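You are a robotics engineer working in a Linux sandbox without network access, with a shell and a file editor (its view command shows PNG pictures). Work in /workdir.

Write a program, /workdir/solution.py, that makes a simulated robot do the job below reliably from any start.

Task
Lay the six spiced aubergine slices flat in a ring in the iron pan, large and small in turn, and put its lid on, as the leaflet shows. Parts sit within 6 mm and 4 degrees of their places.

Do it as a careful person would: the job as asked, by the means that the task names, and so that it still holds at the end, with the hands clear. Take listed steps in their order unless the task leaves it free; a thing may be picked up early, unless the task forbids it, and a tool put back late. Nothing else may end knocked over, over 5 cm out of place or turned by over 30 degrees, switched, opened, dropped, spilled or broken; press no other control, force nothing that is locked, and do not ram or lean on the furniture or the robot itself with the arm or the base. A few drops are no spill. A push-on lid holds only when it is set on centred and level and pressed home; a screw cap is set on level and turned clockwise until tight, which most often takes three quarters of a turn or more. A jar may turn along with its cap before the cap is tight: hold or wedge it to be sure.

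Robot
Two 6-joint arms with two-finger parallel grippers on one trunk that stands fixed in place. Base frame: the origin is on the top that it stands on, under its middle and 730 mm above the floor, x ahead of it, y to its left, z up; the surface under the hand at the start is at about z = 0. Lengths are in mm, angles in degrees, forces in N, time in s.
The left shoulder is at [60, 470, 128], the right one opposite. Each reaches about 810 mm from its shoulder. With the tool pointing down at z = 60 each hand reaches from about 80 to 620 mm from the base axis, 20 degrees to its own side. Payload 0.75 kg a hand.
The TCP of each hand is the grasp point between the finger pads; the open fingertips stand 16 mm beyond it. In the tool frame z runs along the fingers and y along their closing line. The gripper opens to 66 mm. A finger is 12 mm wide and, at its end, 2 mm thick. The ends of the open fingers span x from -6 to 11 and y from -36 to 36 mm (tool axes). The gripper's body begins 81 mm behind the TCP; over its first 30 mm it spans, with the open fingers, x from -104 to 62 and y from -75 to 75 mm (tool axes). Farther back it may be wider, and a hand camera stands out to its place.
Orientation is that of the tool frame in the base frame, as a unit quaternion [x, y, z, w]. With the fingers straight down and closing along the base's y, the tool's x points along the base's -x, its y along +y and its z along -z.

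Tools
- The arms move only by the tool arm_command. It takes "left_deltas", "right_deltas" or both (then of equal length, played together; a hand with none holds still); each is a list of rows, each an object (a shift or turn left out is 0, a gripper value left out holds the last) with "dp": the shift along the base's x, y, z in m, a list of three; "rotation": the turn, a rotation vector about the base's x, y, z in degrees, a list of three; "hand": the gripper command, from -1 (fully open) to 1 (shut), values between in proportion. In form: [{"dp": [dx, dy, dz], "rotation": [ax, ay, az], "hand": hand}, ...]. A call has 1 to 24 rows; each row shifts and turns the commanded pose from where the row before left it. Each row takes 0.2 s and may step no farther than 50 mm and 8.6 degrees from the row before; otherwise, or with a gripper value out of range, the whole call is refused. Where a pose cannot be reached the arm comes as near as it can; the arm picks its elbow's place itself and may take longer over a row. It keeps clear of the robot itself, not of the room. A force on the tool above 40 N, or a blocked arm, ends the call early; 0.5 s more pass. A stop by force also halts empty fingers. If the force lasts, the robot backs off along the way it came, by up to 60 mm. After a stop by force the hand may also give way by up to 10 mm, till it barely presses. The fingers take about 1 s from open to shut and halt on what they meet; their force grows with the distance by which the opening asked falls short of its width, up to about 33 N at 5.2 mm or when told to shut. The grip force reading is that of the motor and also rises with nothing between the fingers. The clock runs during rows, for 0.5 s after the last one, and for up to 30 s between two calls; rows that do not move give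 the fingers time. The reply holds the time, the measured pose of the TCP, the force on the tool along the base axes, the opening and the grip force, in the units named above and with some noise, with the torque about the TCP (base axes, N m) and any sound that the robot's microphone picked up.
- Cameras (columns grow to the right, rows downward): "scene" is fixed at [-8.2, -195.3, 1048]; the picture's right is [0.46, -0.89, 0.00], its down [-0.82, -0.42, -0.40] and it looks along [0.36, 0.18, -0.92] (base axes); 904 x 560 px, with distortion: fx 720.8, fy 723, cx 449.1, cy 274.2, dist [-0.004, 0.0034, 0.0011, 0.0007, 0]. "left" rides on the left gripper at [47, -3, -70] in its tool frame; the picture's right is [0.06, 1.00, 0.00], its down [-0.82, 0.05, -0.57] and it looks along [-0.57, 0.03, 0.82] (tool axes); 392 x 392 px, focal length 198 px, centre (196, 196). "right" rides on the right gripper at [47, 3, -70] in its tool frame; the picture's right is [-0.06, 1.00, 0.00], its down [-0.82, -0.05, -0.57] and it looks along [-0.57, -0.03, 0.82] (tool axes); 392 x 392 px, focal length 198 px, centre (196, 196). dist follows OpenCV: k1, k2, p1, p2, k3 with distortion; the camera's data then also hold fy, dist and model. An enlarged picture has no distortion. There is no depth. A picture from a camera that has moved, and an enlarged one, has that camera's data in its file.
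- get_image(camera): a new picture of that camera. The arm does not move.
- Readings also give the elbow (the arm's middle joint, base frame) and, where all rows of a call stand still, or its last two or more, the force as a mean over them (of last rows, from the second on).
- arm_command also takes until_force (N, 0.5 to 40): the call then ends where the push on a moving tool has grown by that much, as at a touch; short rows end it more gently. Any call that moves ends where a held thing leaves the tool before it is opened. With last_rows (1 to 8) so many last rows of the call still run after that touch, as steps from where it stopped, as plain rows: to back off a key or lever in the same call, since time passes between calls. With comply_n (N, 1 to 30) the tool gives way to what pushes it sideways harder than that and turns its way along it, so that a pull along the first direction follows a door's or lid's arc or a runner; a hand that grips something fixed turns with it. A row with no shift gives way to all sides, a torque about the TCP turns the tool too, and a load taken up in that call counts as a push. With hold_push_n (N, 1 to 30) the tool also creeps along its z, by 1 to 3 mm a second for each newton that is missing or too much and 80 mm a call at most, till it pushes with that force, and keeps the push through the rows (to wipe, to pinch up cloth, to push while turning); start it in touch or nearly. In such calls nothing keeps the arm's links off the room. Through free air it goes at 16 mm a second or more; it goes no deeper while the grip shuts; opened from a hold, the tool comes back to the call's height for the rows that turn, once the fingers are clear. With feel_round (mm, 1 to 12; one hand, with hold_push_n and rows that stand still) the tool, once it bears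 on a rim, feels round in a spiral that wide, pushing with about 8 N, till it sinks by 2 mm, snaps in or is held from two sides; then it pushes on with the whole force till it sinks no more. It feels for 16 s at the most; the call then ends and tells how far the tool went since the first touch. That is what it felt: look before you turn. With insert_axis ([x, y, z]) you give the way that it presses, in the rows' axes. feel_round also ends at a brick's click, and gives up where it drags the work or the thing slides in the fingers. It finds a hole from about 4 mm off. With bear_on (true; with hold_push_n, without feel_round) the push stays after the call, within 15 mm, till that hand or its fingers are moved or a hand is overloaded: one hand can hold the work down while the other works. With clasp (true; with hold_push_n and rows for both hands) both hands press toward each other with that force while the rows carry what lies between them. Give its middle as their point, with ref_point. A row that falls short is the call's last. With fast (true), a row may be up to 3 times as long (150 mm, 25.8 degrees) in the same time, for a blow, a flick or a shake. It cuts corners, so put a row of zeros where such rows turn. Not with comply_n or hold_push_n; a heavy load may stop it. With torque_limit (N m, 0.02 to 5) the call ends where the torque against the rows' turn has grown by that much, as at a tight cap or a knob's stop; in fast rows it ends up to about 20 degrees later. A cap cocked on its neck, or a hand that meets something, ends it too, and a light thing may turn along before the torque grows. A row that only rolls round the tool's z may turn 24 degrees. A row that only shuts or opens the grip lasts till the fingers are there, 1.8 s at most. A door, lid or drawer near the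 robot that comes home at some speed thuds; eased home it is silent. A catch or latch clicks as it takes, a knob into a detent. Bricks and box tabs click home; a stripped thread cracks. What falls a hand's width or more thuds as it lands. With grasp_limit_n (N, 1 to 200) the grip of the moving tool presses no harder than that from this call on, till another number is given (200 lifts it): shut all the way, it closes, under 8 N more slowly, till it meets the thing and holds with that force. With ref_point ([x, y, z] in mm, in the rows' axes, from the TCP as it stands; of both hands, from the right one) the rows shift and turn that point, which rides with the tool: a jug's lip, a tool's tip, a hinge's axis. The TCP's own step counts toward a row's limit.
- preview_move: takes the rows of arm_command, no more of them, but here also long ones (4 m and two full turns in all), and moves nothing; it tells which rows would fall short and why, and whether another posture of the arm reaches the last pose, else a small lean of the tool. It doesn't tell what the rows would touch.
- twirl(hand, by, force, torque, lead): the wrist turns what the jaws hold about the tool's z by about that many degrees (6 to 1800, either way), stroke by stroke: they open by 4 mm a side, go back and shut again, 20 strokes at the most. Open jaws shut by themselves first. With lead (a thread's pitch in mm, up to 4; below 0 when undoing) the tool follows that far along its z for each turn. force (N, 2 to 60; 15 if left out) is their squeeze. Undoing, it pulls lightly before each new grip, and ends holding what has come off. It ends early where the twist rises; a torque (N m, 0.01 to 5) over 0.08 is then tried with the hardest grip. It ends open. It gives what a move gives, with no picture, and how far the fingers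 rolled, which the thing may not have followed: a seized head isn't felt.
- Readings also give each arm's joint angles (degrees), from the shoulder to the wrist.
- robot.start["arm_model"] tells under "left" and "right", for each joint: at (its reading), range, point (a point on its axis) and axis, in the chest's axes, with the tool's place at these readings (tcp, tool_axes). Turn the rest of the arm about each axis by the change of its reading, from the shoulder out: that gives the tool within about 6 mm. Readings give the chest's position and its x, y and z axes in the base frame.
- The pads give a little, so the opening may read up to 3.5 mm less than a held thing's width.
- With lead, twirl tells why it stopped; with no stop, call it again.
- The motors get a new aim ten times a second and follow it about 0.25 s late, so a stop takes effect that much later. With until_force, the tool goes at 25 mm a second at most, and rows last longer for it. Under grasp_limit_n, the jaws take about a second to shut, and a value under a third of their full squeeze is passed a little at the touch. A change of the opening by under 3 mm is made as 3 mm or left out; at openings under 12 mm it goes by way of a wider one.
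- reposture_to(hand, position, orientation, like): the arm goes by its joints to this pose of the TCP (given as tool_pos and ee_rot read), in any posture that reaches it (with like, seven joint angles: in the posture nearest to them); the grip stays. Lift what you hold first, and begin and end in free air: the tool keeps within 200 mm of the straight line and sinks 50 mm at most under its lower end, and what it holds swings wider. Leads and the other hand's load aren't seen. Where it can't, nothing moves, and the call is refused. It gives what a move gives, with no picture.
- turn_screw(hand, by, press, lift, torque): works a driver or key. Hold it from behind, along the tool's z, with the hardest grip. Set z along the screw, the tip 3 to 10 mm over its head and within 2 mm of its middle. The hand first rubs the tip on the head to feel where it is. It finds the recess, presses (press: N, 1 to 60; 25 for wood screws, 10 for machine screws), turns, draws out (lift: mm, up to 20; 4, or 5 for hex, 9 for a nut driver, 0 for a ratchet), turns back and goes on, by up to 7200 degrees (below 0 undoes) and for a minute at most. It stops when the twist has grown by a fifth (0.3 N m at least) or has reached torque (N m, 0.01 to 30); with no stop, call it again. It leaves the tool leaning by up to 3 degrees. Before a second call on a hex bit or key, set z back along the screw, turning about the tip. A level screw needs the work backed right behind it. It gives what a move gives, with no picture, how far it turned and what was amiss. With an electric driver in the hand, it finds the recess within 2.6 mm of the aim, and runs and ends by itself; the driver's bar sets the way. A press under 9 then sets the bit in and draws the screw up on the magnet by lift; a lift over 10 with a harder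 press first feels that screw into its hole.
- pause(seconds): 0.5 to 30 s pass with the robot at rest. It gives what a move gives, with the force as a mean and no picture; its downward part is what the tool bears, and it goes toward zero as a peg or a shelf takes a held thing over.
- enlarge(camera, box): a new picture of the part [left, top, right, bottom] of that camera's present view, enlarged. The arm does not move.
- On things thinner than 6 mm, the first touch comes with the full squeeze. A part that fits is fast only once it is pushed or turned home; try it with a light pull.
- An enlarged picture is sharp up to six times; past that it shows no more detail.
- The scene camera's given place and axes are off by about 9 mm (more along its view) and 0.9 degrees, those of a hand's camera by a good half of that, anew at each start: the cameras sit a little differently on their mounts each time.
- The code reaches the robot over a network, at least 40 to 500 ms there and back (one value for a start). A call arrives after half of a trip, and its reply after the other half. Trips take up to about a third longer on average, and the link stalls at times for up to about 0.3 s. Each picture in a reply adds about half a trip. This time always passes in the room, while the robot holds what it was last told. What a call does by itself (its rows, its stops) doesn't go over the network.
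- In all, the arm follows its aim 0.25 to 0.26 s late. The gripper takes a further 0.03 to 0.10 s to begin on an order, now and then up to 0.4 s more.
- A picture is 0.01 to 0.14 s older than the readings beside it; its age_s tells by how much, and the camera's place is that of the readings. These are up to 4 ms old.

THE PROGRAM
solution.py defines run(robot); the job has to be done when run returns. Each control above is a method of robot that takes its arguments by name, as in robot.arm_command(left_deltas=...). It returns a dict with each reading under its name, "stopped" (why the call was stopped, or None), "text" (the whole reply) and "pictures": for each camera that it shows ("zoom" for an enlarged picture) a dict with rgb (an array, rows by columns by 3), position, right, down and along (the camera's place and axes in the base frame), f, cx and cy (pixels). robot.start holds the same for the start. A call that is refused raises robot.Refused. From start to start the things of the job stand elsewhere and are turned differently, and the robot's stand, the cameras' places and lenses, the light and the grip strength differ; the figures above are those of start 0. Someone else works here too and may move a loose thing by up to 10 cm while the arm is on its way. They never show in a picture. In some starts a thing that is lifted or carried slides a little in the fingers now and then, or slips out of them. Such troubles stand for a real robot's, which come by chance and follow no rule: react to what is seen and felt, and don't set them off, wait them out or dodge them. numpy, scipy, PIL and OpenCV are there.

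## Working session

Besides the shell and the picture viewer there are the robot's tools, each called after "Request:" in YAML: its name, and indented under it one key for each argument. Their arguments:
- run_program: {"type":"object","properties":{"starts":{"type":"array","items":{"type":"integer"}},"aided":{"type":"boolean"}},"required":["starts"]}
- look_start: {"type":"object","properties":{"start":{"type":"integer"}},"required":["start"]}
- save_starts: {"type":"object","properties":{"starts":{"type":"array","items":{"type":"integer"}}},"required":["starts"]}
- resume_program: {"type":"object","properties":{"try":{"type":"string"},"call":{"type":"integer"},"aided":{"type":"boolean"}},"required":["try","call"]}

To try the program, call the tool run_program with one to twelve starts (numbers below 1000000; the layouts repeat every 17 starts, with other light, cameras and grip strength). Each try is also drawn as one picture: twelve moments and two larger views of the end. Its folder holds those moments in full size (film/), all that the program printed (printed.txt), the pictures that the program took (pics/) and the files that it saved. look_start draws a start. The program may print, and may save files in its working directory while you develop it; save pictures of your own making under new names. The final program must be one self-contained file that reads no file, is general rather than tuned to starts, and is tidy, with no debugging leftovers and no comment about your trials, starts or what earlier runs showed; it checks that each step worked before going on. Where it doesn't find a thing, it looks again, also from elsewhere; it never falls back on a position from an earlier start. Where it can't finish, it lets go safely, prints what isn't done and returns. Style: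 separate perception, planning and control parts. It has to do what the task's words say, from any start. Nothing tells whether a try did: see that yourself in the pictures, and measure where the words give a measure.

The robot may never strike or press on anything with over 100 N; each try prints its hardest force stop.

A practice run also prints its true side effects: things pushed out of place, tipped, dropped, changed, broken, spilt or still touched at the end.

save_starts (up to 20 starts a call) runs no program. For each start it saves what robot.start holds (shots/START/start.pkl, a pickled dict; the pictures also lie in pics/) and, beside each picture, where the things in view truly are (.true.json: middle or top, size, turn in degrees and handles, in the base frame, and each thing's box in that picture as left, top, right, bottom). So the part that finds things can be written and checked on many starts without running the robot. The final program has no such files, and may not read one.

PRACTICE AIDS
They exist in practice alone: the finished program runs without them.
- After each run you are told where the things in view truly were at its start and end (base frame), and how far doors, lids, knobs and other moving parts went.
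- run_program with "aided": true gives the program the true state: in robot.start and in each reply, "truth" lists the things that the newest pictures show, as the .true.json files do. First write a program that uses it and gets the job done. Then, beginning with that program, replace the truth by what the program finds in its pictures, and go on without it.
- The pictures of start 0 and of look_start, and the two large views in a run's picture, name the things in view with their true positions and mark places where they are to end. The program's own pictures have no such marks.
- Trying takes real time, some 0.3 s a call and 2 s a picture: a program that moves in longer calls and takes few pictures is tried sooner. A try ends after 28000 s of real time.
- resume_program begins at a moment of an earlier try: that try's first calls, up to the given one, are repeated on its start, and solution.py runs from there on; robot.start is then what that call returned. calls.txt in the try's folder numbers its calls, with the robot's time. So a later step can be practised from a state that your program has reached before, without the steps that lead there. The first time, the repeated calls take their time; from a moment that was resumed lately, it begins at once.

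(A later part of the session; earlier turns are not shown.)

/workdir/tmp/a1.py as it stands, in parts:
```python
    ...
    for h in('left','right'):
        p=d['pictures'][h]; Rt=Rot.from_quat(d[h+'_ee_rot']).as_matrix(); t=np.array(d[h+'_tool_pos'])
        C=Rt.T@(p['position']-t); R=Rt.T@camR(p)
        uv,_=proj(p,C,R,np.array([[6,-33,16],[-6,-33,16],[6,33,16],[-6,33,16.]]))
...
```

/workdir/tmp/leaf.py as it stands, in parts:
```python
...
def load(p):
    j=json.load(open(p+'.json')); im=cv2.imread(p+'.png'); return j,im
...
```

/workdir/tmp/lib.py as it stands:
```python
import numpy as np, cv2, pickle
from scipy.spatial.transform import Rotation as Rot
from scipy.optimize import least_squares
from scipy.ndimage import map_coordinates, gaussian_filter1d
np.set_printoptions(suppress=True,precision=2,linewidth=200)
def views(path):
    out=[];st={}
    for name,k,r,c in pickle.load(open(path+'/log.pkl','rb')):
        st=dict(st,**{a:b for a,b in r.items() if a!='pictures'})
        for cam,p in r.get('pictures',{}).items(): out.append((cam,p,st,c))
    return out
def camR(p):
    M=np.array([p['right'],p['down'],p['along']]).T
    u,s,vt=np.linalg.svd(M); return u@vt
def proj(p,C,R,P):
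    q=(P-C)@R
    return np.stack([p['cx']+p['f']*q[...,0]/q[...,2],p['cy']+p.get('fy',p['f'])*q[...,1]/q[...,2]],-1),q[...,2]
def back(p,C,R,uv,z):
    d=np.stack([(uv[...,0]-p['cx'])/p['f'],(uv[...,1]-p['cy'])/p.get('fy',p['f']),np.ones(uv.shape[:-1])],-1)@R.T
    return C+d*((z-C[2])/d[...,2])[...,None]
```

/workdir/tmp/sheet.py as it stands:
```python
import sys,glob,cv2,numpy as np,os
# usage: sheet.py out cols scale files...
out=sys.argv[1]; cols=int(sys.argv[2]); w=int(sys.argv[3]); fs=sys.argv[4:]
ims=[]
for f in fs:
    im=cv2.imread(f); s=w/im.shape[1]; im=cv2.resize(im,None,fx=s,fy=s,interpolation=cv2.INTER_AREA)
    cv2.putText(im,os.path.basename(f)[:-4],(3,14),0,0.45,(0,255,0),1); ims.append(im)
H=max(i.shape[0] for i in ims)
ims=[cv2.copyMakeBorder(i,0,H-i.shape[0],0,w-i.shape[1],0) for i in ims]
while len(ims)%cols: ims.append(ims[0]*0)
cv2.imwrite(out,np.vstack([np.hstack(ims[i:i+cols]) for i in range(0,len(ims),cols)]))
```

View /workdir/tmp/s.png

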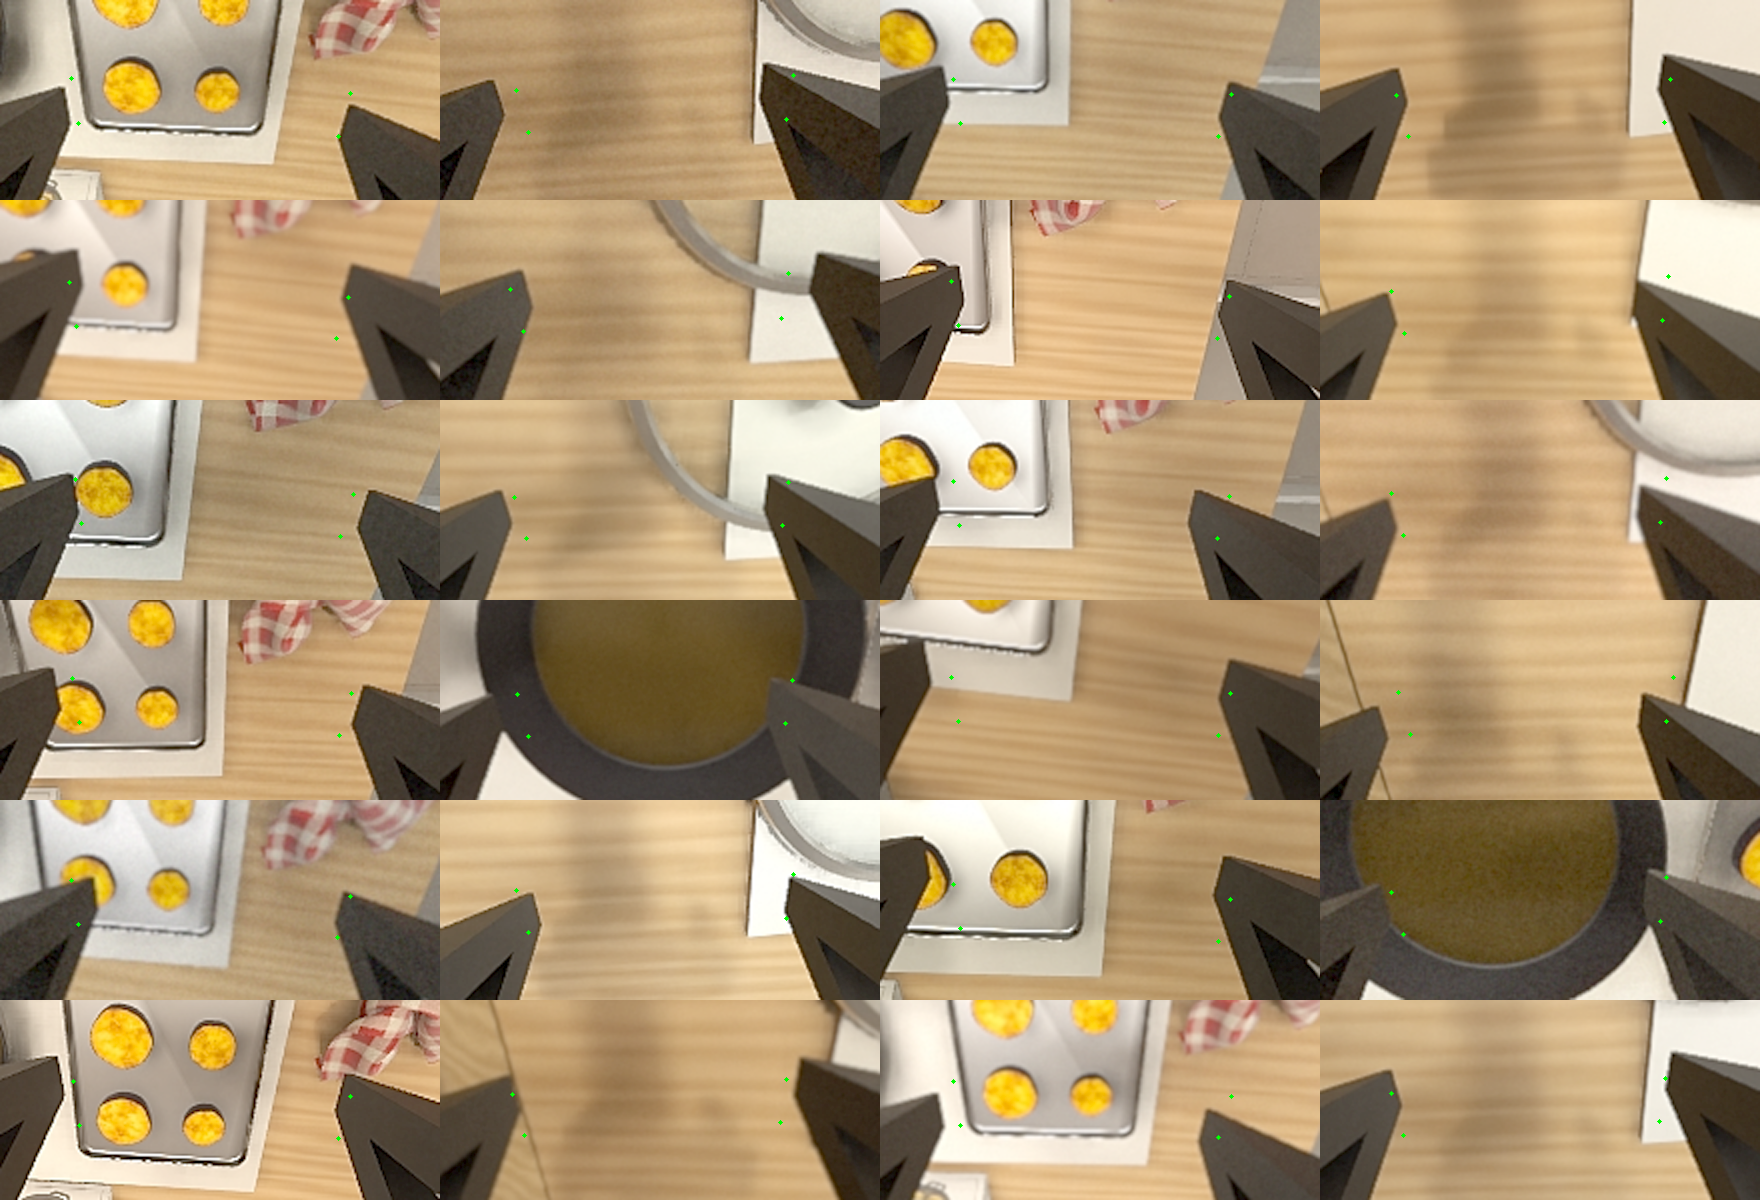

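```bash
cd /workdir; cat >> tmp/lib.py <<'E'
def circle(c,r,n=90):
    a=np.arange(n)*2*np.pi/n; o=np.stack([np.cos(a),np.sin(a),0*a],1)
    return np.array(c)+o*np.reshape(r,(-1,1)),o
def edges(F,p,C,R,P,O,w,ok=None):
    """F falls from inside to outside"""
    uv,z=proj(p,C,R,P); T=np.cross([0,0,1],O)
    t=proj(p,C,R,P+T*0.1)[0]-uv; o=proj(p,C,R,P+O*0.1)[0]-uv
    n=np.stack([t[:,1],-t[:,0]],1); n/=np.linalg.norm(n,axis=1)[:,None]; n*=np.sign((n*o).sum(1))[:,None]
    s=np.arange(-w-2,w+2.01,0.5)
    S=uv[:,None]+s[None,:,None]*n[:,None]
    H,W=F.shape
    good=(z>10)&(S[...,0].min(1)>1)&(S[...,0].max(1)<W-1)&(S[...,1].min(1)>1)&(S[...,1].max(1)<H-1)
    v=map_coordinates(F,[S[...,1]-.5,S[...,0]-.5],order=1,mode='nearest')
    g=-gaussian_filter1d(v,1.6,axis=1,order=1)[:,4:-4]*2
    k=np.clip(g.argmax(1),1,g.shape[1]-2); i=np.arange(len(k))
    a,b,c=g[i,k-1],g[i,k],g[i,k+1]
    d=s[4:-4][k]+0.5*np.clip(0.5*(a-c)/np.minimum(a-2*b+c,-1e-9),-1,1)
    m=uv+d[:,None]*n
    if ok is not None:
        good&=ok[np.clip(m[:,1].astype(int),0,H-1),np.clip(m[:,0].astype(int),0,W-1)]
    return m,n,b*good
def feats(rgb):
    f=rgb.astype('f4')
    r,g,b=f[...,0],f[...,1],f[...,2]
    return dict(yel=np.sqrt(np.maximum((r+g)/2-b,0))*8,dark=-f.mean(2),oil=cv2.GaussianBlur(100*((r+g)/2-b)/((r+g)/2+b+10),(0,0),1))
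E
cat > tmp/a2.py <<'E'
import sys; sys.path.insert(0,'tmp')
from lib import *
SL=[(263,297,27),(263,213,21.3),(351,213,27),(439,297,21.3),(439,213,27),(351,297,21.3)]
res={}
for run in ['runs/005_start4','runs/005_start15']:
  V=[v for v in views(run) if v[0]!='scene'][2:]
  ims=[];res[run]=[]
  corr={'left':np.zeros(6),'right':np.zeros(6)}
  for h in('left','right'):
    vs=[v for v in V if v[0]==h and v[2][h+'_width']>65]
    mx=np.max([cv2.GaussianBlur(v[1]['rgb'].max(2),(0,0),1) for v in vs],0)
    fing=(mx<90); fing[:145]=0; ok=~(cv2.dilate(fing.astype('u1'),np.ones((9,9)))>0)
    for cam,p,st,c in vs:
        F=feats(p['rgb']); C0=np.array(p['position']); R0=camR(p)
        if h=='right' and C0[1]<-100: continue
        def pose(x): return C0+R0@x[:3],R0@Rot.from_rotvec(x[3:],degrees=True).as_matrix()
        M=[(circle([x,y,34],r,40),'yel',4) for x,y,r in SL]+[(circle([356,0,62],122.5,120),'dark',6),(circle([356,0,18],100,120),'oil',1.5)]
        best=None
        starts=[corr[h]]+([] if corr[h].any() else [np.array([0,0,0,a,b,0.]) for a in(-4,0,4) for b in(-4,0,4)])
        for x in starts:
          for w in (16,10,6,4,3):
            C,R=pose(x); PP=[];MM=[];NN=[]
            for (P,O),f,th in M:
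                m,n,g=edges(F[f],p,C,R,P,O,w,ok); k=g>th
                PP.append(P[k]);MM.append(m[k]);NN.append(n[k])
            P,m,n=map(np.vstack,(PP,MM,NN))
            r=least_squares(lambda x:np.r_[((proj(p,*pose(x),P)[0]-m)*n).sum(1),(x-corr[h])*[.05,.05,.05,.1,.1,.1]],x,loss='cauchy',f_scale=w/4); x=r.x
          sc=(abs(r.fun[:-6])<1).sum()
          if best is None or sc>best[0]: best=(sc,x,len(P))
        x=best[1]; corr[h]=x; C,R=pose(x)
        Rt=Rot.from_quat(st[h+'_ee_rot']).as_matrix()
        rv=Rot.from_matrix(R@R0.T).as_rotvec(degrees=True)
        print(h,np.array(st[h+'_tool_pos']).round(),'dC',(C-C0).round(1),'rot base',rv.round(1),'tool',(Rt.T@rv).round(1),best[0],best[2],np.round(st[h+'_joint angles']))
        res[run].append((h,C,R,p,st))
        im=p['rgb'].copy()
        for (P,O),f,th in M:
            uv,z=proj(p,C,R,P)
            for u in uv[z>10]: cv2.circle(im,(int(u[0]),int(u[1])),0,(0,255,255),-1)
        ims.append(im)
  pickle.dump(res,open('tmp/poses.pkl','wb'))
  cv2.imwrite(f'tmp/s_{run[-2:]}.png',np.vstack([np.hstack(ims[i:i+5]) for i in range(0,20,5)])[...,::-1])
E
python3 tmp/a2.py
```

```text
left [349. 259. 228.] dC [11.2 -1.9 -5.7] rot base [6.8 0.5 4.1] tool [-6.8  0.5 -4.1] 186 209 [36. -0.  0. 90. -0. 90. 36.]
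left [292. 257. 148.] dC [11.2  0.6 -7.5] rot base [ 6.9 -0.4  2.4] tool [-6.9 -0.4 -2.4] 179 208 [ 43.  -6.   0. 112.  -0.  74.  43.]
left [261. 293.  99.] dC [10.8  2.7 -6.9] rot base [ 6.5 -0.1  1.4] tool [-6.5 -0.1 -1.4] 152 169 [ 41. -11.   0. 128.  -0.  63.  42.]
left [263. 294.  64.] dC [11.   3.3 -6.1] rot base [5.9 0.3 0.8] tool [-5.9  0.3 -0.7] 129 145 [ 41.  -8.   0. 132.  -0.  55.  41.]
left [349. 217.  97.] dC [ 9.5 -0.9 -6.7] rot base [ 6.8 -0.   2. ] tool [-6.8 -0.1 -2. ] 148 164 [ 41.  10.   0. 104.  -0.  67.  42.]
left [351. 215.  62.] dC [ 9.1 -0.  -6.5] rot base [6.4 0.1 1.5] tool [-6.4  0.1 -1.4] 105 123 [ 41.  13.   0. 106.  -0.  60.  42.]
left [347. 254. 153.] dC [12.3  2.1 -9.4] rot base [6.4 0.1 2.8] tool [-5.  -3.9 -2.9] 151 178 [ 37.   3.   0. 101.  -0.  78.  77.]
left [349. 254. 156.] dC [ 4.9 -0.2  4.1] rot base [ 2.  -2.1  0.7] tool [-2.9 -0.3 -0.7] 28 63 [ 36.   2.   0. 101.   0.  77.  -4.]
left [298.   6. 235.] dC [  3.8   2.1 -24.1] rot base [ 7.9 -0.5  6.5] tool [-8.  -0.3 -6.4] 248 342 [ 63.  46.   0.  15.  -0. 119.  62.]
left [298.   6. 154.] dC [ 5.6  1.2 -7.5] rot base [ 5.2 -3.1  4. ] tool [-5.2 -2.9 -4.1] 137 208 [63. 37.  0. 50. -1. 95. 62.]
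left [300.  40.  96.] dC [  5.1   0.2 -11.6] rot base [ 6.5 -3.7  2.5] tool [-6.6 -3.5 -2.6] 69 127 [61. 30.  0. 72. -1. 80. 60.]
left [300.  39.  59.] dC [  7.3   6.  -14.2] rot base [ 5.6 -4.1  1.7] tool [-5.7 -3.9 -1.7] 81 112 [61. 31.  0. 77. -1. 71. 60.]
left [298.  43.  92.] dC [ 7.7  4.9 -7.9] rot base [ 4.8 -2.7  2.2] tool [-4.9 -2.6 -2.3] 76 128 [61. 30.  0. 72. -1. 79. 60.]
left [410.  41. 103.] dC [ -2.9   4.  -12.2] rot base [ 5.  -5.   3.2] tool [-5.1 -4.9 -3.2] 66 80 [51. 45.  0. 43. -0. 92. 50.]
left [412.  39.  57.] dC [ -7.6  -1.1 -12.4] rot base [ 6.1 -1.  22.4] tool [ -6.3  -0.8 -22.4] 38 42 [51. 46.  0. 51. -0. 83. 50.]
left [356.  10.  87.] dC [ 14.8 -10.7  -5.7] rot base [ 2.7  1.7 43.9] tool [ -2.1   3.4 -43.9] 76 118 [57. 45.  0. 47. -1. 90. 56.]
left [357. -26. 105.] dC [ 36.9 -16.4 -21.4] rot base [ 8.8  5.5 46.4] tool [ -9.    6.  -46.3] 77 124 [ 59.  59.   0.  16.  -0. 105.  58.]
left [352. -20.  80.] dC [ 16.7 -28.2  -7. ] rot base [ 9.1  2.6 48.2] tool [ -1.8   9.  -48.3] 57 58 [ 59.  61.   0.  18.   0. 106.  19.]
left [356. 100.  99.] dC [41.1 -3.6 29.7] rot base [ 1.1 19.3 43.3] tool [ 12.3  15.3 -43.2] 15 30 [51. 26.  0. 78.  0. 77. 10.]
left [359.  38. 192.] dC [-47.  -43.8  -2. ] rot base [ 7.7  0.6 52.1] tool [ -2.8   6.3 -52.2] 116 209 [ 55.  39.   0.  38.   1. 104.  -5.]
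right [301. -10. 236.] dC [-4.8  9.1  8.2] rot base [0. 0. 0.] tool [-0.  0. -0.] 224 292 [ 63.  46.   0.  16.  -1. 119.  61.]
right [358.  -8. 166.] dC [-13.3  12.6   4.6] rot base [-0.6 -1.9 -1.2] tool [ 0.6 -1.9  1.2] 86 167 [ 58.  48.   0.  27.  -1. 106.  56.]
right [358.  -9. 155.] dC [-4.2  3.9  6.9] rot base [0.4 0.4 0.2] tool [-0.6  0.  -0.2] 101 180 [ 57.  47.   0.  30.  -0. 104.  17.]
left [349. 258. 226.] dC [-3.1 -0.5  2.8] rot base [-0.3  0.1 -1.2] tool [0.3 0.1 1.2] 223 281 [36.  0.  0. 90. -0. 90. 37.]
left [292. 256. 148.] dC [1.  2.4 3.7] rot base [-0.7  1.  -1.7] tool [0.7 1.  1.7] 229 236 [ 43.  -6.   0. 112.  -0.  74.  43.]
left [263. 294. 100.] dC [0.5 0.7 3.5] rot base [-0.3  0.9 -1.6] tool [0.3 0.9 1.7] 198 212 [ 41. -11.   0. 128.  -0.  64.  41.]
left [264. 295.  64.] dC [0.5 0.9 2.6] rot base [-0.3  0.8 -1.6] tool [0.3 0.8 1.6] 175 195 [ 41.  -8.   0. 132.  -0.  55.  41.]
left [349. 218.  97.] dC [1.2 1.6 4.5] rot base [-0.8  1.1 -1.5] tool [0.8 1.1 1.5] 142 165 [ 41.  10.   0. 104.  -0.  68.  41.]
left [351. 216.  62.] dC [1.  1.1 3.4] rot base [-0.5  1.  -1.5] tool [0.5 1.  1.5] 112 133 [ 41.  13.   0. 106.  -0.  61.  42.]
left [348. 256. 152.] dC [0.9 2.  3.9] rot base [-1.   0.3 -1.7] tool [0.6 0.8 1.7] 179 191 [ 37.   3.   0. 102.  -1.  78.  77.]
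left [349. 255. 155.] dC [-0.7  1.9  3.4] rot base [-0.3  1.1 -1.4] tool [0.9 0.6 1.4] 224 266 [ 36.   2.   0. 101.   0.  77.  -3.]
left [298.   7. 233.] dC [-1.7  5.8  5.8] rot base [-0.9  0.3 -1.8] tool [0.9 0.2 1.8] 242 320 [ 63.  47.   0.  15.  -1. 119.  61.]
left [298.   7. 153.] dC [1.  3.3 5.7] rot base [-0.7  0.8 -1.7] tool [0.7 0.8 1.7] 114 214 [63. 37.  0. 50. -1. 95. 62.]
left [299.  40.  95.] dC [ 0.6 -3.9  7.7] rot base [0.2 1.5 0.2] tool [-0.2  1.5 -0.2] 86 165 [61. 30.  0. 71. -1. 80. 60.]
left [300.  39.  58.] dC [-1.1 -1.6  4.7] rot base [ 0.2  0.8 -0.9] tool [-0.2  0.8  0.9] 56 129 [61. 32.  0. 76. -1. 72. 60.]
left [298.  42.  91.] dC [ 0.7 -3.5  7.9] rot base [0.1 1.6 0.2] tool [-0.1  1.6 -0.1] 77 160 [61. 31.  0. 72. -1. 80. 60.]
left [410.  41. 102.] dC [-14.8  20.2  -4. ] rot base [-5.7 -1.4 11.2] tool [  5.6  -1.3 -11.2] 73 77 [51. 46.  0. 43. -1. 92. 50.]
left [412.  39.  56.] dC [-41.2  25.8 -21. ] rot base [-9.3 -9.2 26.5] tool [  9.   -9.2 -26.6] 41 53 [51. 46.  0. 50. -1. 83. 50.]
left [356.  10.  86.] dC [ 18.6 -11.6  11.6] rot base [-3.9  5.2 36.5] tool [  4.6   6.5 -36.2] 81 114 [58. 45.  0. 47. -1. 90. 56.]
left [356. -26. 101.] dC [51.5  6.7 12.1] rot base [-5.1  8.1 39.3] tool [  5.3   8.7 -39.1] 68 107 [ 59.  60.   0.  15.  -0. 106.  58.]
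left [355. -27.  88.] dC [ 50.8 -50.4  21.1] rot base [15.4 13.5 51. ] tool [ -1.6  20.6 -51. ] 11 20 [ 59.  60.   0.  18.   0. 104.  18.]
left [355. 101.  98.] dC [  2.8 -36.9  33.3] rot base [ 9.7  5.9 41.9] tool [ -2.8  10.9 -41.9] 23 46 [51. 26.  0. 78.  0. 77. 10.]
left [356.  37. 192.] dC [-25.7 -34.1  26.5] rot base [10.4 -1.2 38. ] tool [ -5.6   8.1 -38.1] 26 54 [ 56.  39.   0.  38.   0. 104.  -5.]
right [300.  -9. 235.] dC [4.9 7.1 1.9] rot base [-0.1 -1.3 -0.4] tool [ 0.1 -1.3  0.5] 175 253 [ 63.  47.   0.  14.  -1. 120.  61.]
right [357.  -8. 168.] dC [13.8  5.3 -6.9] rot base [-0.8 -0.6  9.2] tool [ 0.7 -0.7 -9.2] 87 89 [ 58.  47.   0.  28.  -1. 105.  56.]
right [356.  -7. 159.] dC [33.9  9.9  1.3] rot base [-0.3  2.8 17.2] tool [ -1.4   2.2 -17.3] 101 196 [ 58.  47.   0.  29.  -0. 104.  16.]
```

```bash
cd /workdir; cat >> tmp/lib.py <<'E'
J=[0,1,3,4,5,6]
def fk(m,q,full=False):
    R=np.eye(3); t=np.array([0,0,128.]); ax=[];pt=[]
    for i,j in enumerate(J):
        a=np.array(m['axis'][j]); a=a/np.linalg.norm(a); p=np.array(m['point'][j])
        ax.append(R@a); pt.append(R@p+t)
        Q=Rot.from_rotvec(a*(q[i]-m['at'][j]),degrees=True).as_matrix()
        t=t+R@(p-Q@p); R=R@Q
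    u,s,vt=np.linalg.svd(np.array(m['tool_axes']).T)
    if full: return R@np.array(m['tcp'])+t,R@u@vt,np.array(ax),np.array(pt)
    return R@np.array(m['tcp'])+t,R@u@vt
def ik(m,p,R,q0):
    def f(q):
        a,B=fk(m,q); return np.r_[a-p,Rot.from_matrix(B@R.T).as_rotvec(degrees=True)*3]
    return least_squares(f,q0).x
E
cat > tmp/a3.py <<'E'
import sys; sys.path.insert(0,'tmp')
from lib import *
L=pickle.load(open('runs/005_start15/log.pkl','rb'))
am=L[0][2]['arm_model']; prev={h:np.array(L[0][2][h+'_joint angles'])[J] for h in am}
for name,k,r,c in L[1:]:
    if name!='arm_command': continue
    h='left' if 'left_deltas' in k else 'right'
    q=np.array(r[h+'_joint angles'])[J]; p,R=fk(am[h],q)
    qc=ik(am[h],c[h][0],Rot.from_quat(c[h][1]).as_matrix(),q)
    print(h[0],'fk-read',(p-r[h+'_tool_pos']).round(1),'read-cmd',(r[h+'_tool_pos']-c[h][0]).round(1),'dq',(q-prev[h]).round(0),'q-qc',(q-qc).round(1))
    prev[h]=q
E
python3 tmp/a3.py
```

```text
l fk-read [-0.2  0.2 -0.5] read-cmd [-2.3  2.7 -3.9] dq [ 21.  16.  -4.  -0. -13.  22.] q-qc [ 0.1 -0.3  1.3 -0.3 -0.4  0.2]
l fk-read [ 0.  -0.1  0.4] read-cmd [ 0.9  1.1 -1.8] dq [  6.  -6.  22.  -0. -16.   7.] q-qc [ 0.1  0.3 -0.1 -0.5  0.1  0.3]
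l fk-read [-0.2 -0.   0.1] read-cmd [-0.8 -1.  -0.2] dq [ -2.  -5.  15.   0. -10.  -2.] q-qc [ 0.6  0.2 -0.2 -0.4  0.3  0.7]
l fk-read [-0.3 -0.1 -0.3] read-cmd [-0.4  0.   3.5] dq [-0.  3.  5.  0. -9. -0.] q-qc [ 0.4 -0.8  0.1 -0.4  0.2  0.6]
l fk-read [ 0.1  0.5 -0. ] read-cmd [-2.2  5.4 -2.8] dq [  0.  17. -29.   0.  12.   0.] q-qc [-0.2 -0.5  1.2 -0.4 -0.3 -0.1]
l fk-read [ 0.2 -0.2 -0.1] read-cmd [0.2 2.9 1.7] dq [ 0.  3.  3.  0. -7.  0.] q-qc [-0.1 -0.5  0.4 -0.4 -0.2  0.1]
l fk-read [0.2 0.4 0. ] read-cmd [-3.5  0.5 -8.3] dq [ -4. -10.  -5.  -0.  17.  35.] q-qc [ 0.7  0.9  0.6 -0.8  0.2  0.3]
l fk-read [ 0.6  0.2 -0. ] read-cmd [-2.4  0.4 -5.3] dq [ -1.  -0.  -0.   1.  -0. -80.] q-qc [ 0.   0.4  0.5  0.1 -0.1  0.5]
l fk-read [ 0.1 -0.   0.2] read-cmd [ 1.9  6.9 -7.3] dq [ 26.  44. -87.  -1.  42.  64.] q-qc [-0.3 -1.2  3.6 -0.6 -0.7 -1.9]
l fk-read [ 0.1 -0.1  0. ] read-cmd [  2.3   6.9 -16.8] dq [  0. -10.  35.   0. -24.   0.] q-qc [-0.3 -0.4  3.9 -0.6 -1.9 -1.4]
l fk-read [-0.2 -0.3  0.4] read-cmd [ -1.7   7.6 -14.6] dq [ -2.  -6.  22.   0. -16.  -2.] q-qc [ 0.   0.   2.8 -0.6 -1.4 -0.8]
l fk-read [-0.3 -0.2 -0.2] read-cmd [-1.2  6.7 -1.6] dq [ 0.  1.  5.  0. -8.  0.] q-qc [ 0.  -1.1  2.3 -0.6 -1.1 -0.8]
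l fk-read [-0.8  0.3 -0.5] read-cmd [ -2.5   9.6 -19.3] dq [ 0. -1. -5.  0.  8.  0.] q-qc [ 0.   0.3  3.4 -0.6 -1.4 -0.8]
l fk-read [ 0.1 -0.2  0.1] read-cmd [-0.7  8.8 -8.5] dq [-10.  15. -29.   0.  12. -10.] q-qc [-0.3 -2.   5.4 -0.6 -2.7 -1.1]
l fk-read [-0.2 -0.2 -0.2] read-cmd [ 0.9  7.3 -4.2] dq [ 0.  1.  8.  0. -9.  0.] q-qc [-0.3 -1.3  3.4 -0.6 -2.  -1.1]
l fk-read [-0.1  0.1  0.2] read-cmd [ -0.5  10.2 -23.6] dq [ 6. -1. -4.  0.  7.  6.] q-qc [-0.3 -0.3  5.1 -0.6 -2.4 -1.5]
l fk-read [-0.2  0.   0.1] read-cmd [ 0.5 38.3 -9.3] dq [  2.  15. -32.   0.  15.   2.] q-qc [-1.7 -1.3  3.5 -0.5  3.9 -3.1]
l fk-read [-0.2  0.1 -0.2] read-cmd [ -1.   36.9 -21.7] dq [  0.  -0.   3.   1.  -2. -39.] q-qc [-1.7 -1.7  6.8  0.1  1.7 -2.5]
l fk-read [-0.2  0.1 -0.5] read-cmd [ -0.9  36.8 -12. ] dq [ -8. -34.  60.   0. -27.  -8.] q-qc [-2.6 -5.  10.7  0.2 -4.7 -3.5]
l fk-read [ 0.1 -0.3 -0.2] read-cmd [ 0.3 37.3 -7.6] dq [  4.  13. -41.   0.  27. -15.] q-qc [ -2.3 -13.2  26.3   0.3 -10.1  -2.5]
l fk-read [0.  0.  0.3] read-cmd [ 0.8 34.2 -2. ] dq [-42. -62.  72.  -0. -10.  17.] q-qc [-7.9 -1.8  1.8  0.1 -0.  -8.7]
l fk-read [-0.1  0.1  0.1] read-cmd [ 0.8 35.  -2.6] dq [-0. -0.  0.  0. -0. -0.] q-qc [-8.1 -2.   2.1  0.1 -0.3 -9. ]
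l fk-read [-0.  -0.1  0.2] read-cmd [ 0.4 35.3 -2.7] dq [0. 0. 0. 0. 0. 0.] q-qc [-8.1 -2.   2.1  0.1 -0.2 -9. ]
l fk-read [ 0.  -0.1  0.1] read-cmd [ 0.  35.3 -2.6] dq [ 0.  0.  0. -0.  0.  0.] q-qc [-8.  -2.   2.1 -0.  -0.1 -9. ]
l fk-read [-0.1  0.1  0.2] read-cmd [ 0.1 35.1 -2.7] dq [0. 0. 0. 0. 0. 0.] q-qc [-8.  -2.   2.1 -0.  -0.1 -9. ]
r fk-read [ 0.3 -0.   0.2] read-cmd [ 0.8 -2.1 -3.5] dq [ 36. -15.   7.  -0.   8.  36.] q-qc [-0.2  0.5  0.2 -0.4  0.3 -0.1]
r fk-read [ 0.1 -0.1  0.1] read-cmd [0.1 1.8 4. ] dq [ -2.   4.  11.   0. -16.  -2.] q-qc [ 0.6 -0.2 -0.6 -0.4  0.4  0.7]
r fk-read [ 0.   0.3 -0.1] read-cmd [-0.8  0.9  4.1] dq [ -4.  10.   2.   0. -12.  -4.] q-qc [ 0.5 -0.6 -0.2 -0.4  0.4  0.7]
r fk-read [ 0.  -0.2  0.3] read-cmd [-1.1 -0.1 -4.9] dq [ -1.  -4. -12.   1.  17. -41.] q-qc [-0.1  0.4  0.5  0.2 -0.1 -0.1]
r fk-read [ 0.5 -0.1  0.2] read-cmd [ 4.1 -9.2 -5.3] dq [ 33.  56. -93.  -1.  36.  72.] q-qc [-0.5 -1.   2.8 -1.1 -0.1 -2. ]
r fk-read [-0.3 -0.1  0.3] read-cmd [ 0.8 -8.4 -2. ] dq [ -5.  -0.  14.   0. -15.  -5.] q-qc [-0.2 -7.5 14.9 -0.9 -7.4 -1.6]
r fk-read [ 0.   0.2 -0.1] read-cmd [  0.   -7.4 -10.9] dq [ -0.   0.   1.   1.  -1. -40.] q-qc [-0.3 -7.1 16.  -0.3 -8.2 -1.4]
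r fk-read [-0.  -0.4  0.3] read-cmd [ 3.8 -6.2 -1.5] dq [-23. -67.  77.  -0. -11.  17.] q-qc [-1.2 -0.2  0.4 -0.6 -0.2 -2.5]
```

```bash
cd /workdir; cat > tmp/exp_head.py <<'E'
import numpy as np, cv2, time, pickle
from scipy.spatial.transform import Rotation as Rot
LOG=[]
DOWN=Rot.from_quat([0,1,0,0])
def ori(yaw,lean): return Rot.from_euler('ZY',[yaw,-lean],degrees=True)*DOWN
def run(robot):
    st=dict(robot.start)
    LOG.append(('start',{},dict(robot.start),None))
    cmd={h:[np.array(st[h+'_tool_pos']),Rot.from_quat(st[h+'_ee_rot'])] for h in('left','right')}
    def call(name,**k):
        r=getattr(robot,name)(**k)
        st.update(r)
        LOG.append((name,k,{a:b for a,b in r.items()},{h:(cmd[h][0].copy(),cmd[h][1].as_quat()) for h in cmd}))
        if r['stopped']: print('STOP',r['stopped'])
        return r
    def go(h,p,yaw=0,lean=0,hold=3,hand=None,step=30,**k):
        R=ori(yaw,lean)
        d=np.array(p,float)-cmd[h][0]; rv=(R*cmd[h][1].inv()).as_rotvec(degrees=True)
        n=int(max(1,np.ceil(np.linalg.norm(d)/step),np.ceil(np.linalg.norm(rv)/7)))
        rows=[dict(dp=list(d/n/1000),rotation=list(rv/n))]*n+[dict(dp=[0,0,0])]*hold
        if hand is not None: rows=[dict(r,hand=hand) for r in rows]
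        cmd[h]=[np.array(p,float),R]
        while rows:
            r=call('arm_command',**{h+'_deltas':rows[:24]},**k); rows=rows[24:]
        return r
    def pic(h): return call('get_image',camera=h)['pictures'][h]
    def zoom(h,b): call('enlarge',camera=h,box=b)
    T={t['name']:t for t in st['truth']}
    pan=np.array(T['iron pan']['centre'])*[1,1,0]; tray=np.array(T['slice tray']['centre'])*[1,1,0]; lid=np.array(T['domed pan lid']['centre'])*[1,1,0]
E
cat tmp/exp_head.py > solution.py; cat >> solution.py <<'E'
    for p in ([263,297],[351,213],[263,213],[351,297]):
        go('left',[p[0]+47,p[1],110],0,-15); pic('left'); zoom('left',[96,20,296,170])
    go('right',[lid[0]-60,lid[1],200]); 
    go('right',[lid[0]-70,lid[1],110],0,25); pic('right'); zoom('right',[130,80,260,210])
    go('right',[lid[0]-90,lid[1],85],0,45); pic('right'); zoom('right',[130,40,260,170])
    go('right',[lid[0]-60,lid[1],200]); 
    go('left',[330,200,200],0,0)
    go('left',[330,90,170],-90,0)
    go('right',[330,-130,230],90,55)
    pic('right'); pic('scene')
    go('left',[330,90,170],0,0); pic('right')
    go('right',[330,-300,230],0,0)
    go('left',[300,200,200],-30,0)
    for h,p,yaw in (('left',[230,-0,150],-70),):
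        go('left',[200,100,140],-70,25)
        for hand in (-1,-0.7,-0.4,0,0.4,0.8):
            go('left',[200,100,140],-70,25,hand=hand,hold=6); pic('left'); print(hand,st['left_width'],st['left_gripper_force'])
    pickle.dump(LOG,open('log.pkl','wb'))
E
```

```text
(no output)
```

Request:
run_program:
  starts: [15]
  aided: true

```text
start 15: the program ran to its end; ended at 66 s after 42 calls; force stops 0; side effects: none; picture: runs/006_start15/film.png
truly, at the start (base frame, mm): iron pan middle [356.0, 0.0, 37.0], turned -90.0 degrees; large spiced slice middle [263.0, 297.0, 25.0], turned -90.0 degrees; small spiced slice middle [263.0, 213.0, 25.0], turned -20.0 degrees; large spiced slice middle [351.0, 213.0, 25.0], turned 50.0 degrees; small spiced slice middle [439.0, 297.0, 25.0], turned 120.0 degrees; large spiced slice middle [439.0, 213.0, 25.0], turned -170.0 degrees; small spiced slice middle [351.0, 297.0, 25.0], turned -100.0 degrees; domed pan lid middle [327.0, -319.0, 43.0], turned -153.0 degrees; red towel middle [271.0, 478.0, 25.0], its own corners [[364.0, 406.0, 1.0], [257.0, 498.0, 1.0], [221.0, 412.0, 1.0], [352.0, 522.0, 1.0]], 21% lying open; slice tray middle [351.0, 255.0, 18.0], turned -90.0 degrees
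truly, at the end (base frame, mm): iron pan middle [356.0, 0.0, 37.0], turned -90.0 degrees; large spiced slice middle [263.0, 297.0, 25.0], turned -90.0 degrees; small spiced slice middle [263.0, 213.0, 25.0], turned -20.0 degrees; large spiced slice middle [351.0, 213.0, 25.0], turned 50.0 degrees; small spiced slice middle [439.0, 297.0, 25.0], turned 120.0 degrees; large spiced slice middle [439.0, 213.0, 25.0], turned -170.0 degrees; small spiced slice middle [351.0, 297.0, 25.0], turned -100.0 degrees; domed pan lid middle [343.0, -265.0, 43.0], turned -152.0 degrees; white styling board middle [351.0, -20.0, 6.0], turned -90.0 degrees; slice tray middle [351.0, 255.0, 18.0], turned -90.0 degrees; red towel middle [271.0, 478.0, 25.0], its own corners [[364.0, 406.0, 1.0], [257.0, 498.0, 1.0], [221.0, 412.0, 1.0], [352.0, 522.0, 1.0]], 21% lying open; pan leaflet middle [648.0, -7.0, 133.0], turned -89.0 degrees
-1 66.0 0.0
-0.7 55.9 0.0
-0.4 46.1 0.1
0 33.0 0.0
0.4 20.1 0.1
0.8 6.0 0.0
```

```bash
cd /workdir; d=$(ls -d runs/* | tail -1); echo $d; ls $d/pics/*.png | tr '\n' ' '; python3 tmp/sheet.py tmp/s.png 5 380 $(ls $d/pics/*.png | grep -v 000_)
```

```text
runs/006_start15
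runs/006_start15/pics/000_left.png runs/006_start15/pics/000_right.png runs/006_start15/pics/000_scene.png runs/006_start15/pics/002_left.png runs/006_start15/pics/003_zoom.png runs/006_start15/pics/006_left.png runs/006_start15/pics/007_zoom.png runs/006_start15/pics/009_left.png runs/006_start15/pics/010_zoom.png runs/006_start15/pics/013_left.png runs/006_start15/pics/014_zoom.png runs/006_start15/pics/018_right.png runs/006_start15/pics/019_zoom.png runs/006_start15/pics/021_right.png runs/006_start15/pics/022_zoom.png runs/006_start15/pics/029_right.png runs/006_start15/pics/030_scene.png runs/006_start15/pics/032_right.png runs/006_start15/pics/039_left.png runs/006_start15/pics/041_left.png runs/006_start15/pics/044_left.png runs/006_start15/pics/047_left.png runs/006_start15/pics/049_left.png runs/006_start15/pics/052_left.png 
```

View /workdir/tmp/s.png

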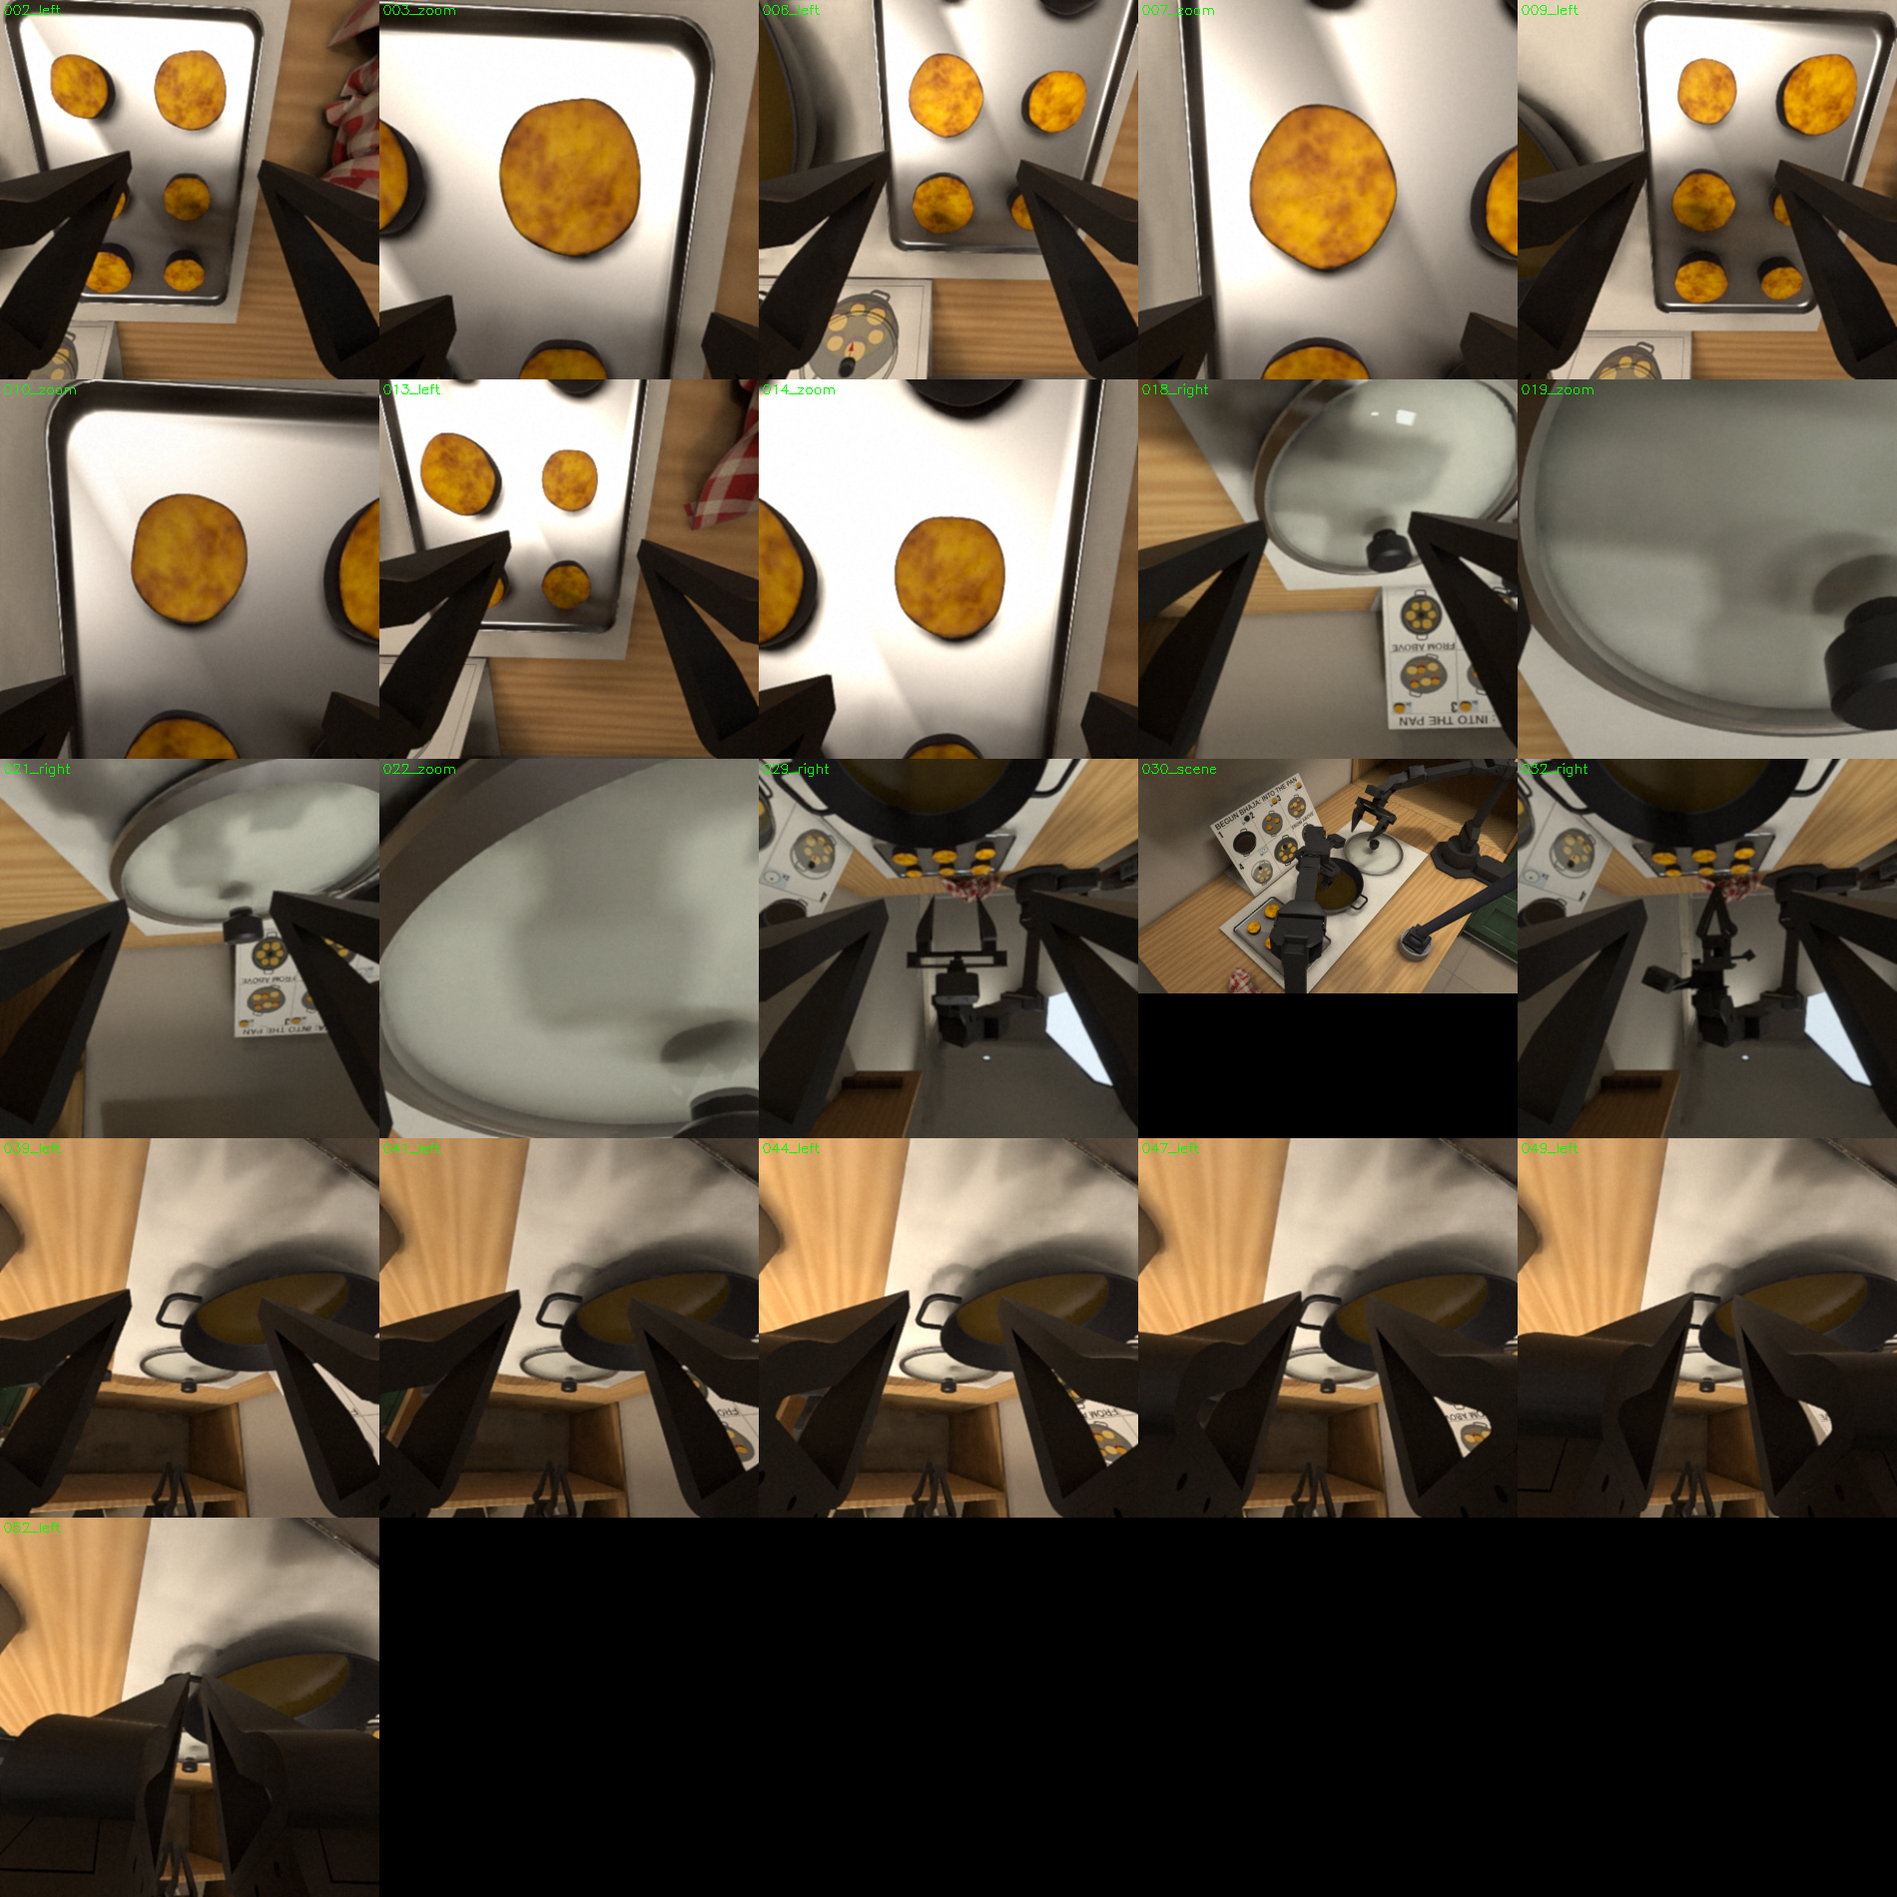

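```bash
cd /workdir; cat > tmp/a4.py <<'E'
import sys; sys.path.insert(0,'tmp')
from lib import *
d='runs/006_start15/pics/'
def crop(f,b,s):
    im=cv2.imread(d+f)[b[1]:b[3],b[0]:b[2]]; im=(255*(im/255.)**0.55).astype('u1')
    return cv2.resize(im,None,fx=s,fy=s,interpolation=cv2.INTER_CUBIC)
cv2.imwrite('tmp/s.png',np.hstack([crop('029_right.png',[140,130,270,290],4),crop('032_right.png',[120,130,250,290],4),crop('021_right.png',[215,120,280,200],8)]))
E
python3 tmp/a4.py
```

```text
(no output)
```

View /workdir/tmp/s.png

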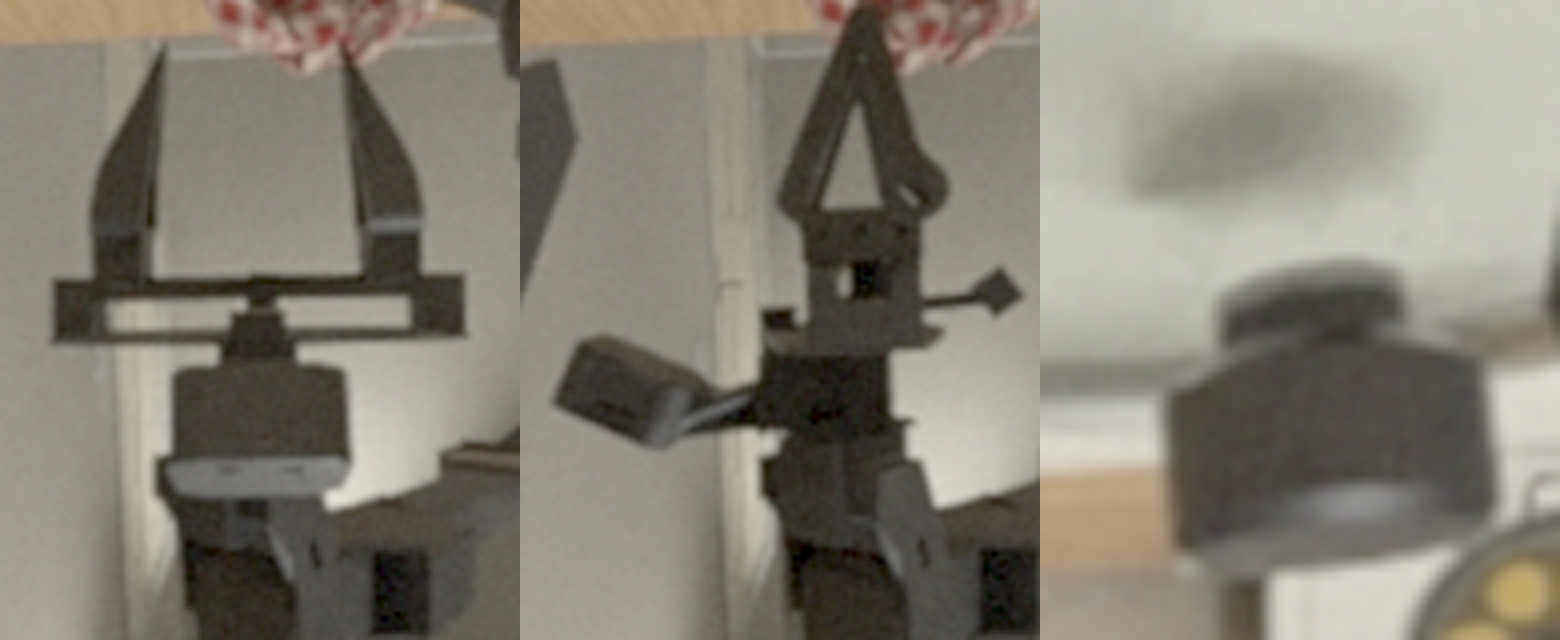

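```bash
cd /workdir; cat > tmp/a5.py <<'E'
import sys; sys.path.insert(0,'tmp')
from lib import *
def crop(f,b,s):
    im=cv2.imread(f)[b[1]:b[3],b[0]:b[2]]; im=(255*(im/255.)**0.5).astype('u1')
    im=cv2.resize(im,None,fx=s,fy=s,interpolation=cv2.INTER_CUBIC)
    for x in range(-b[0]%20,b[2]-b[0],20): cv2.putText(im,str(x+b[0]),(x*s,10),0,.35,(255,0,0)); im[:,x*s,0]=255
    for y in range(-b[1]%20,b[3]-b[1],20): cv2.putText(im,str(y+b[1]),(0,y*s),0,.35,(255,0,0)); im[y*s,:,0]=255
    return im
cv2.imwrite('tmp/s.png',crop('shots/3/pics/000_left.png',[0,130,392,392],4))
E
python3 tmp/a5.py
```

```text
(no output)
```

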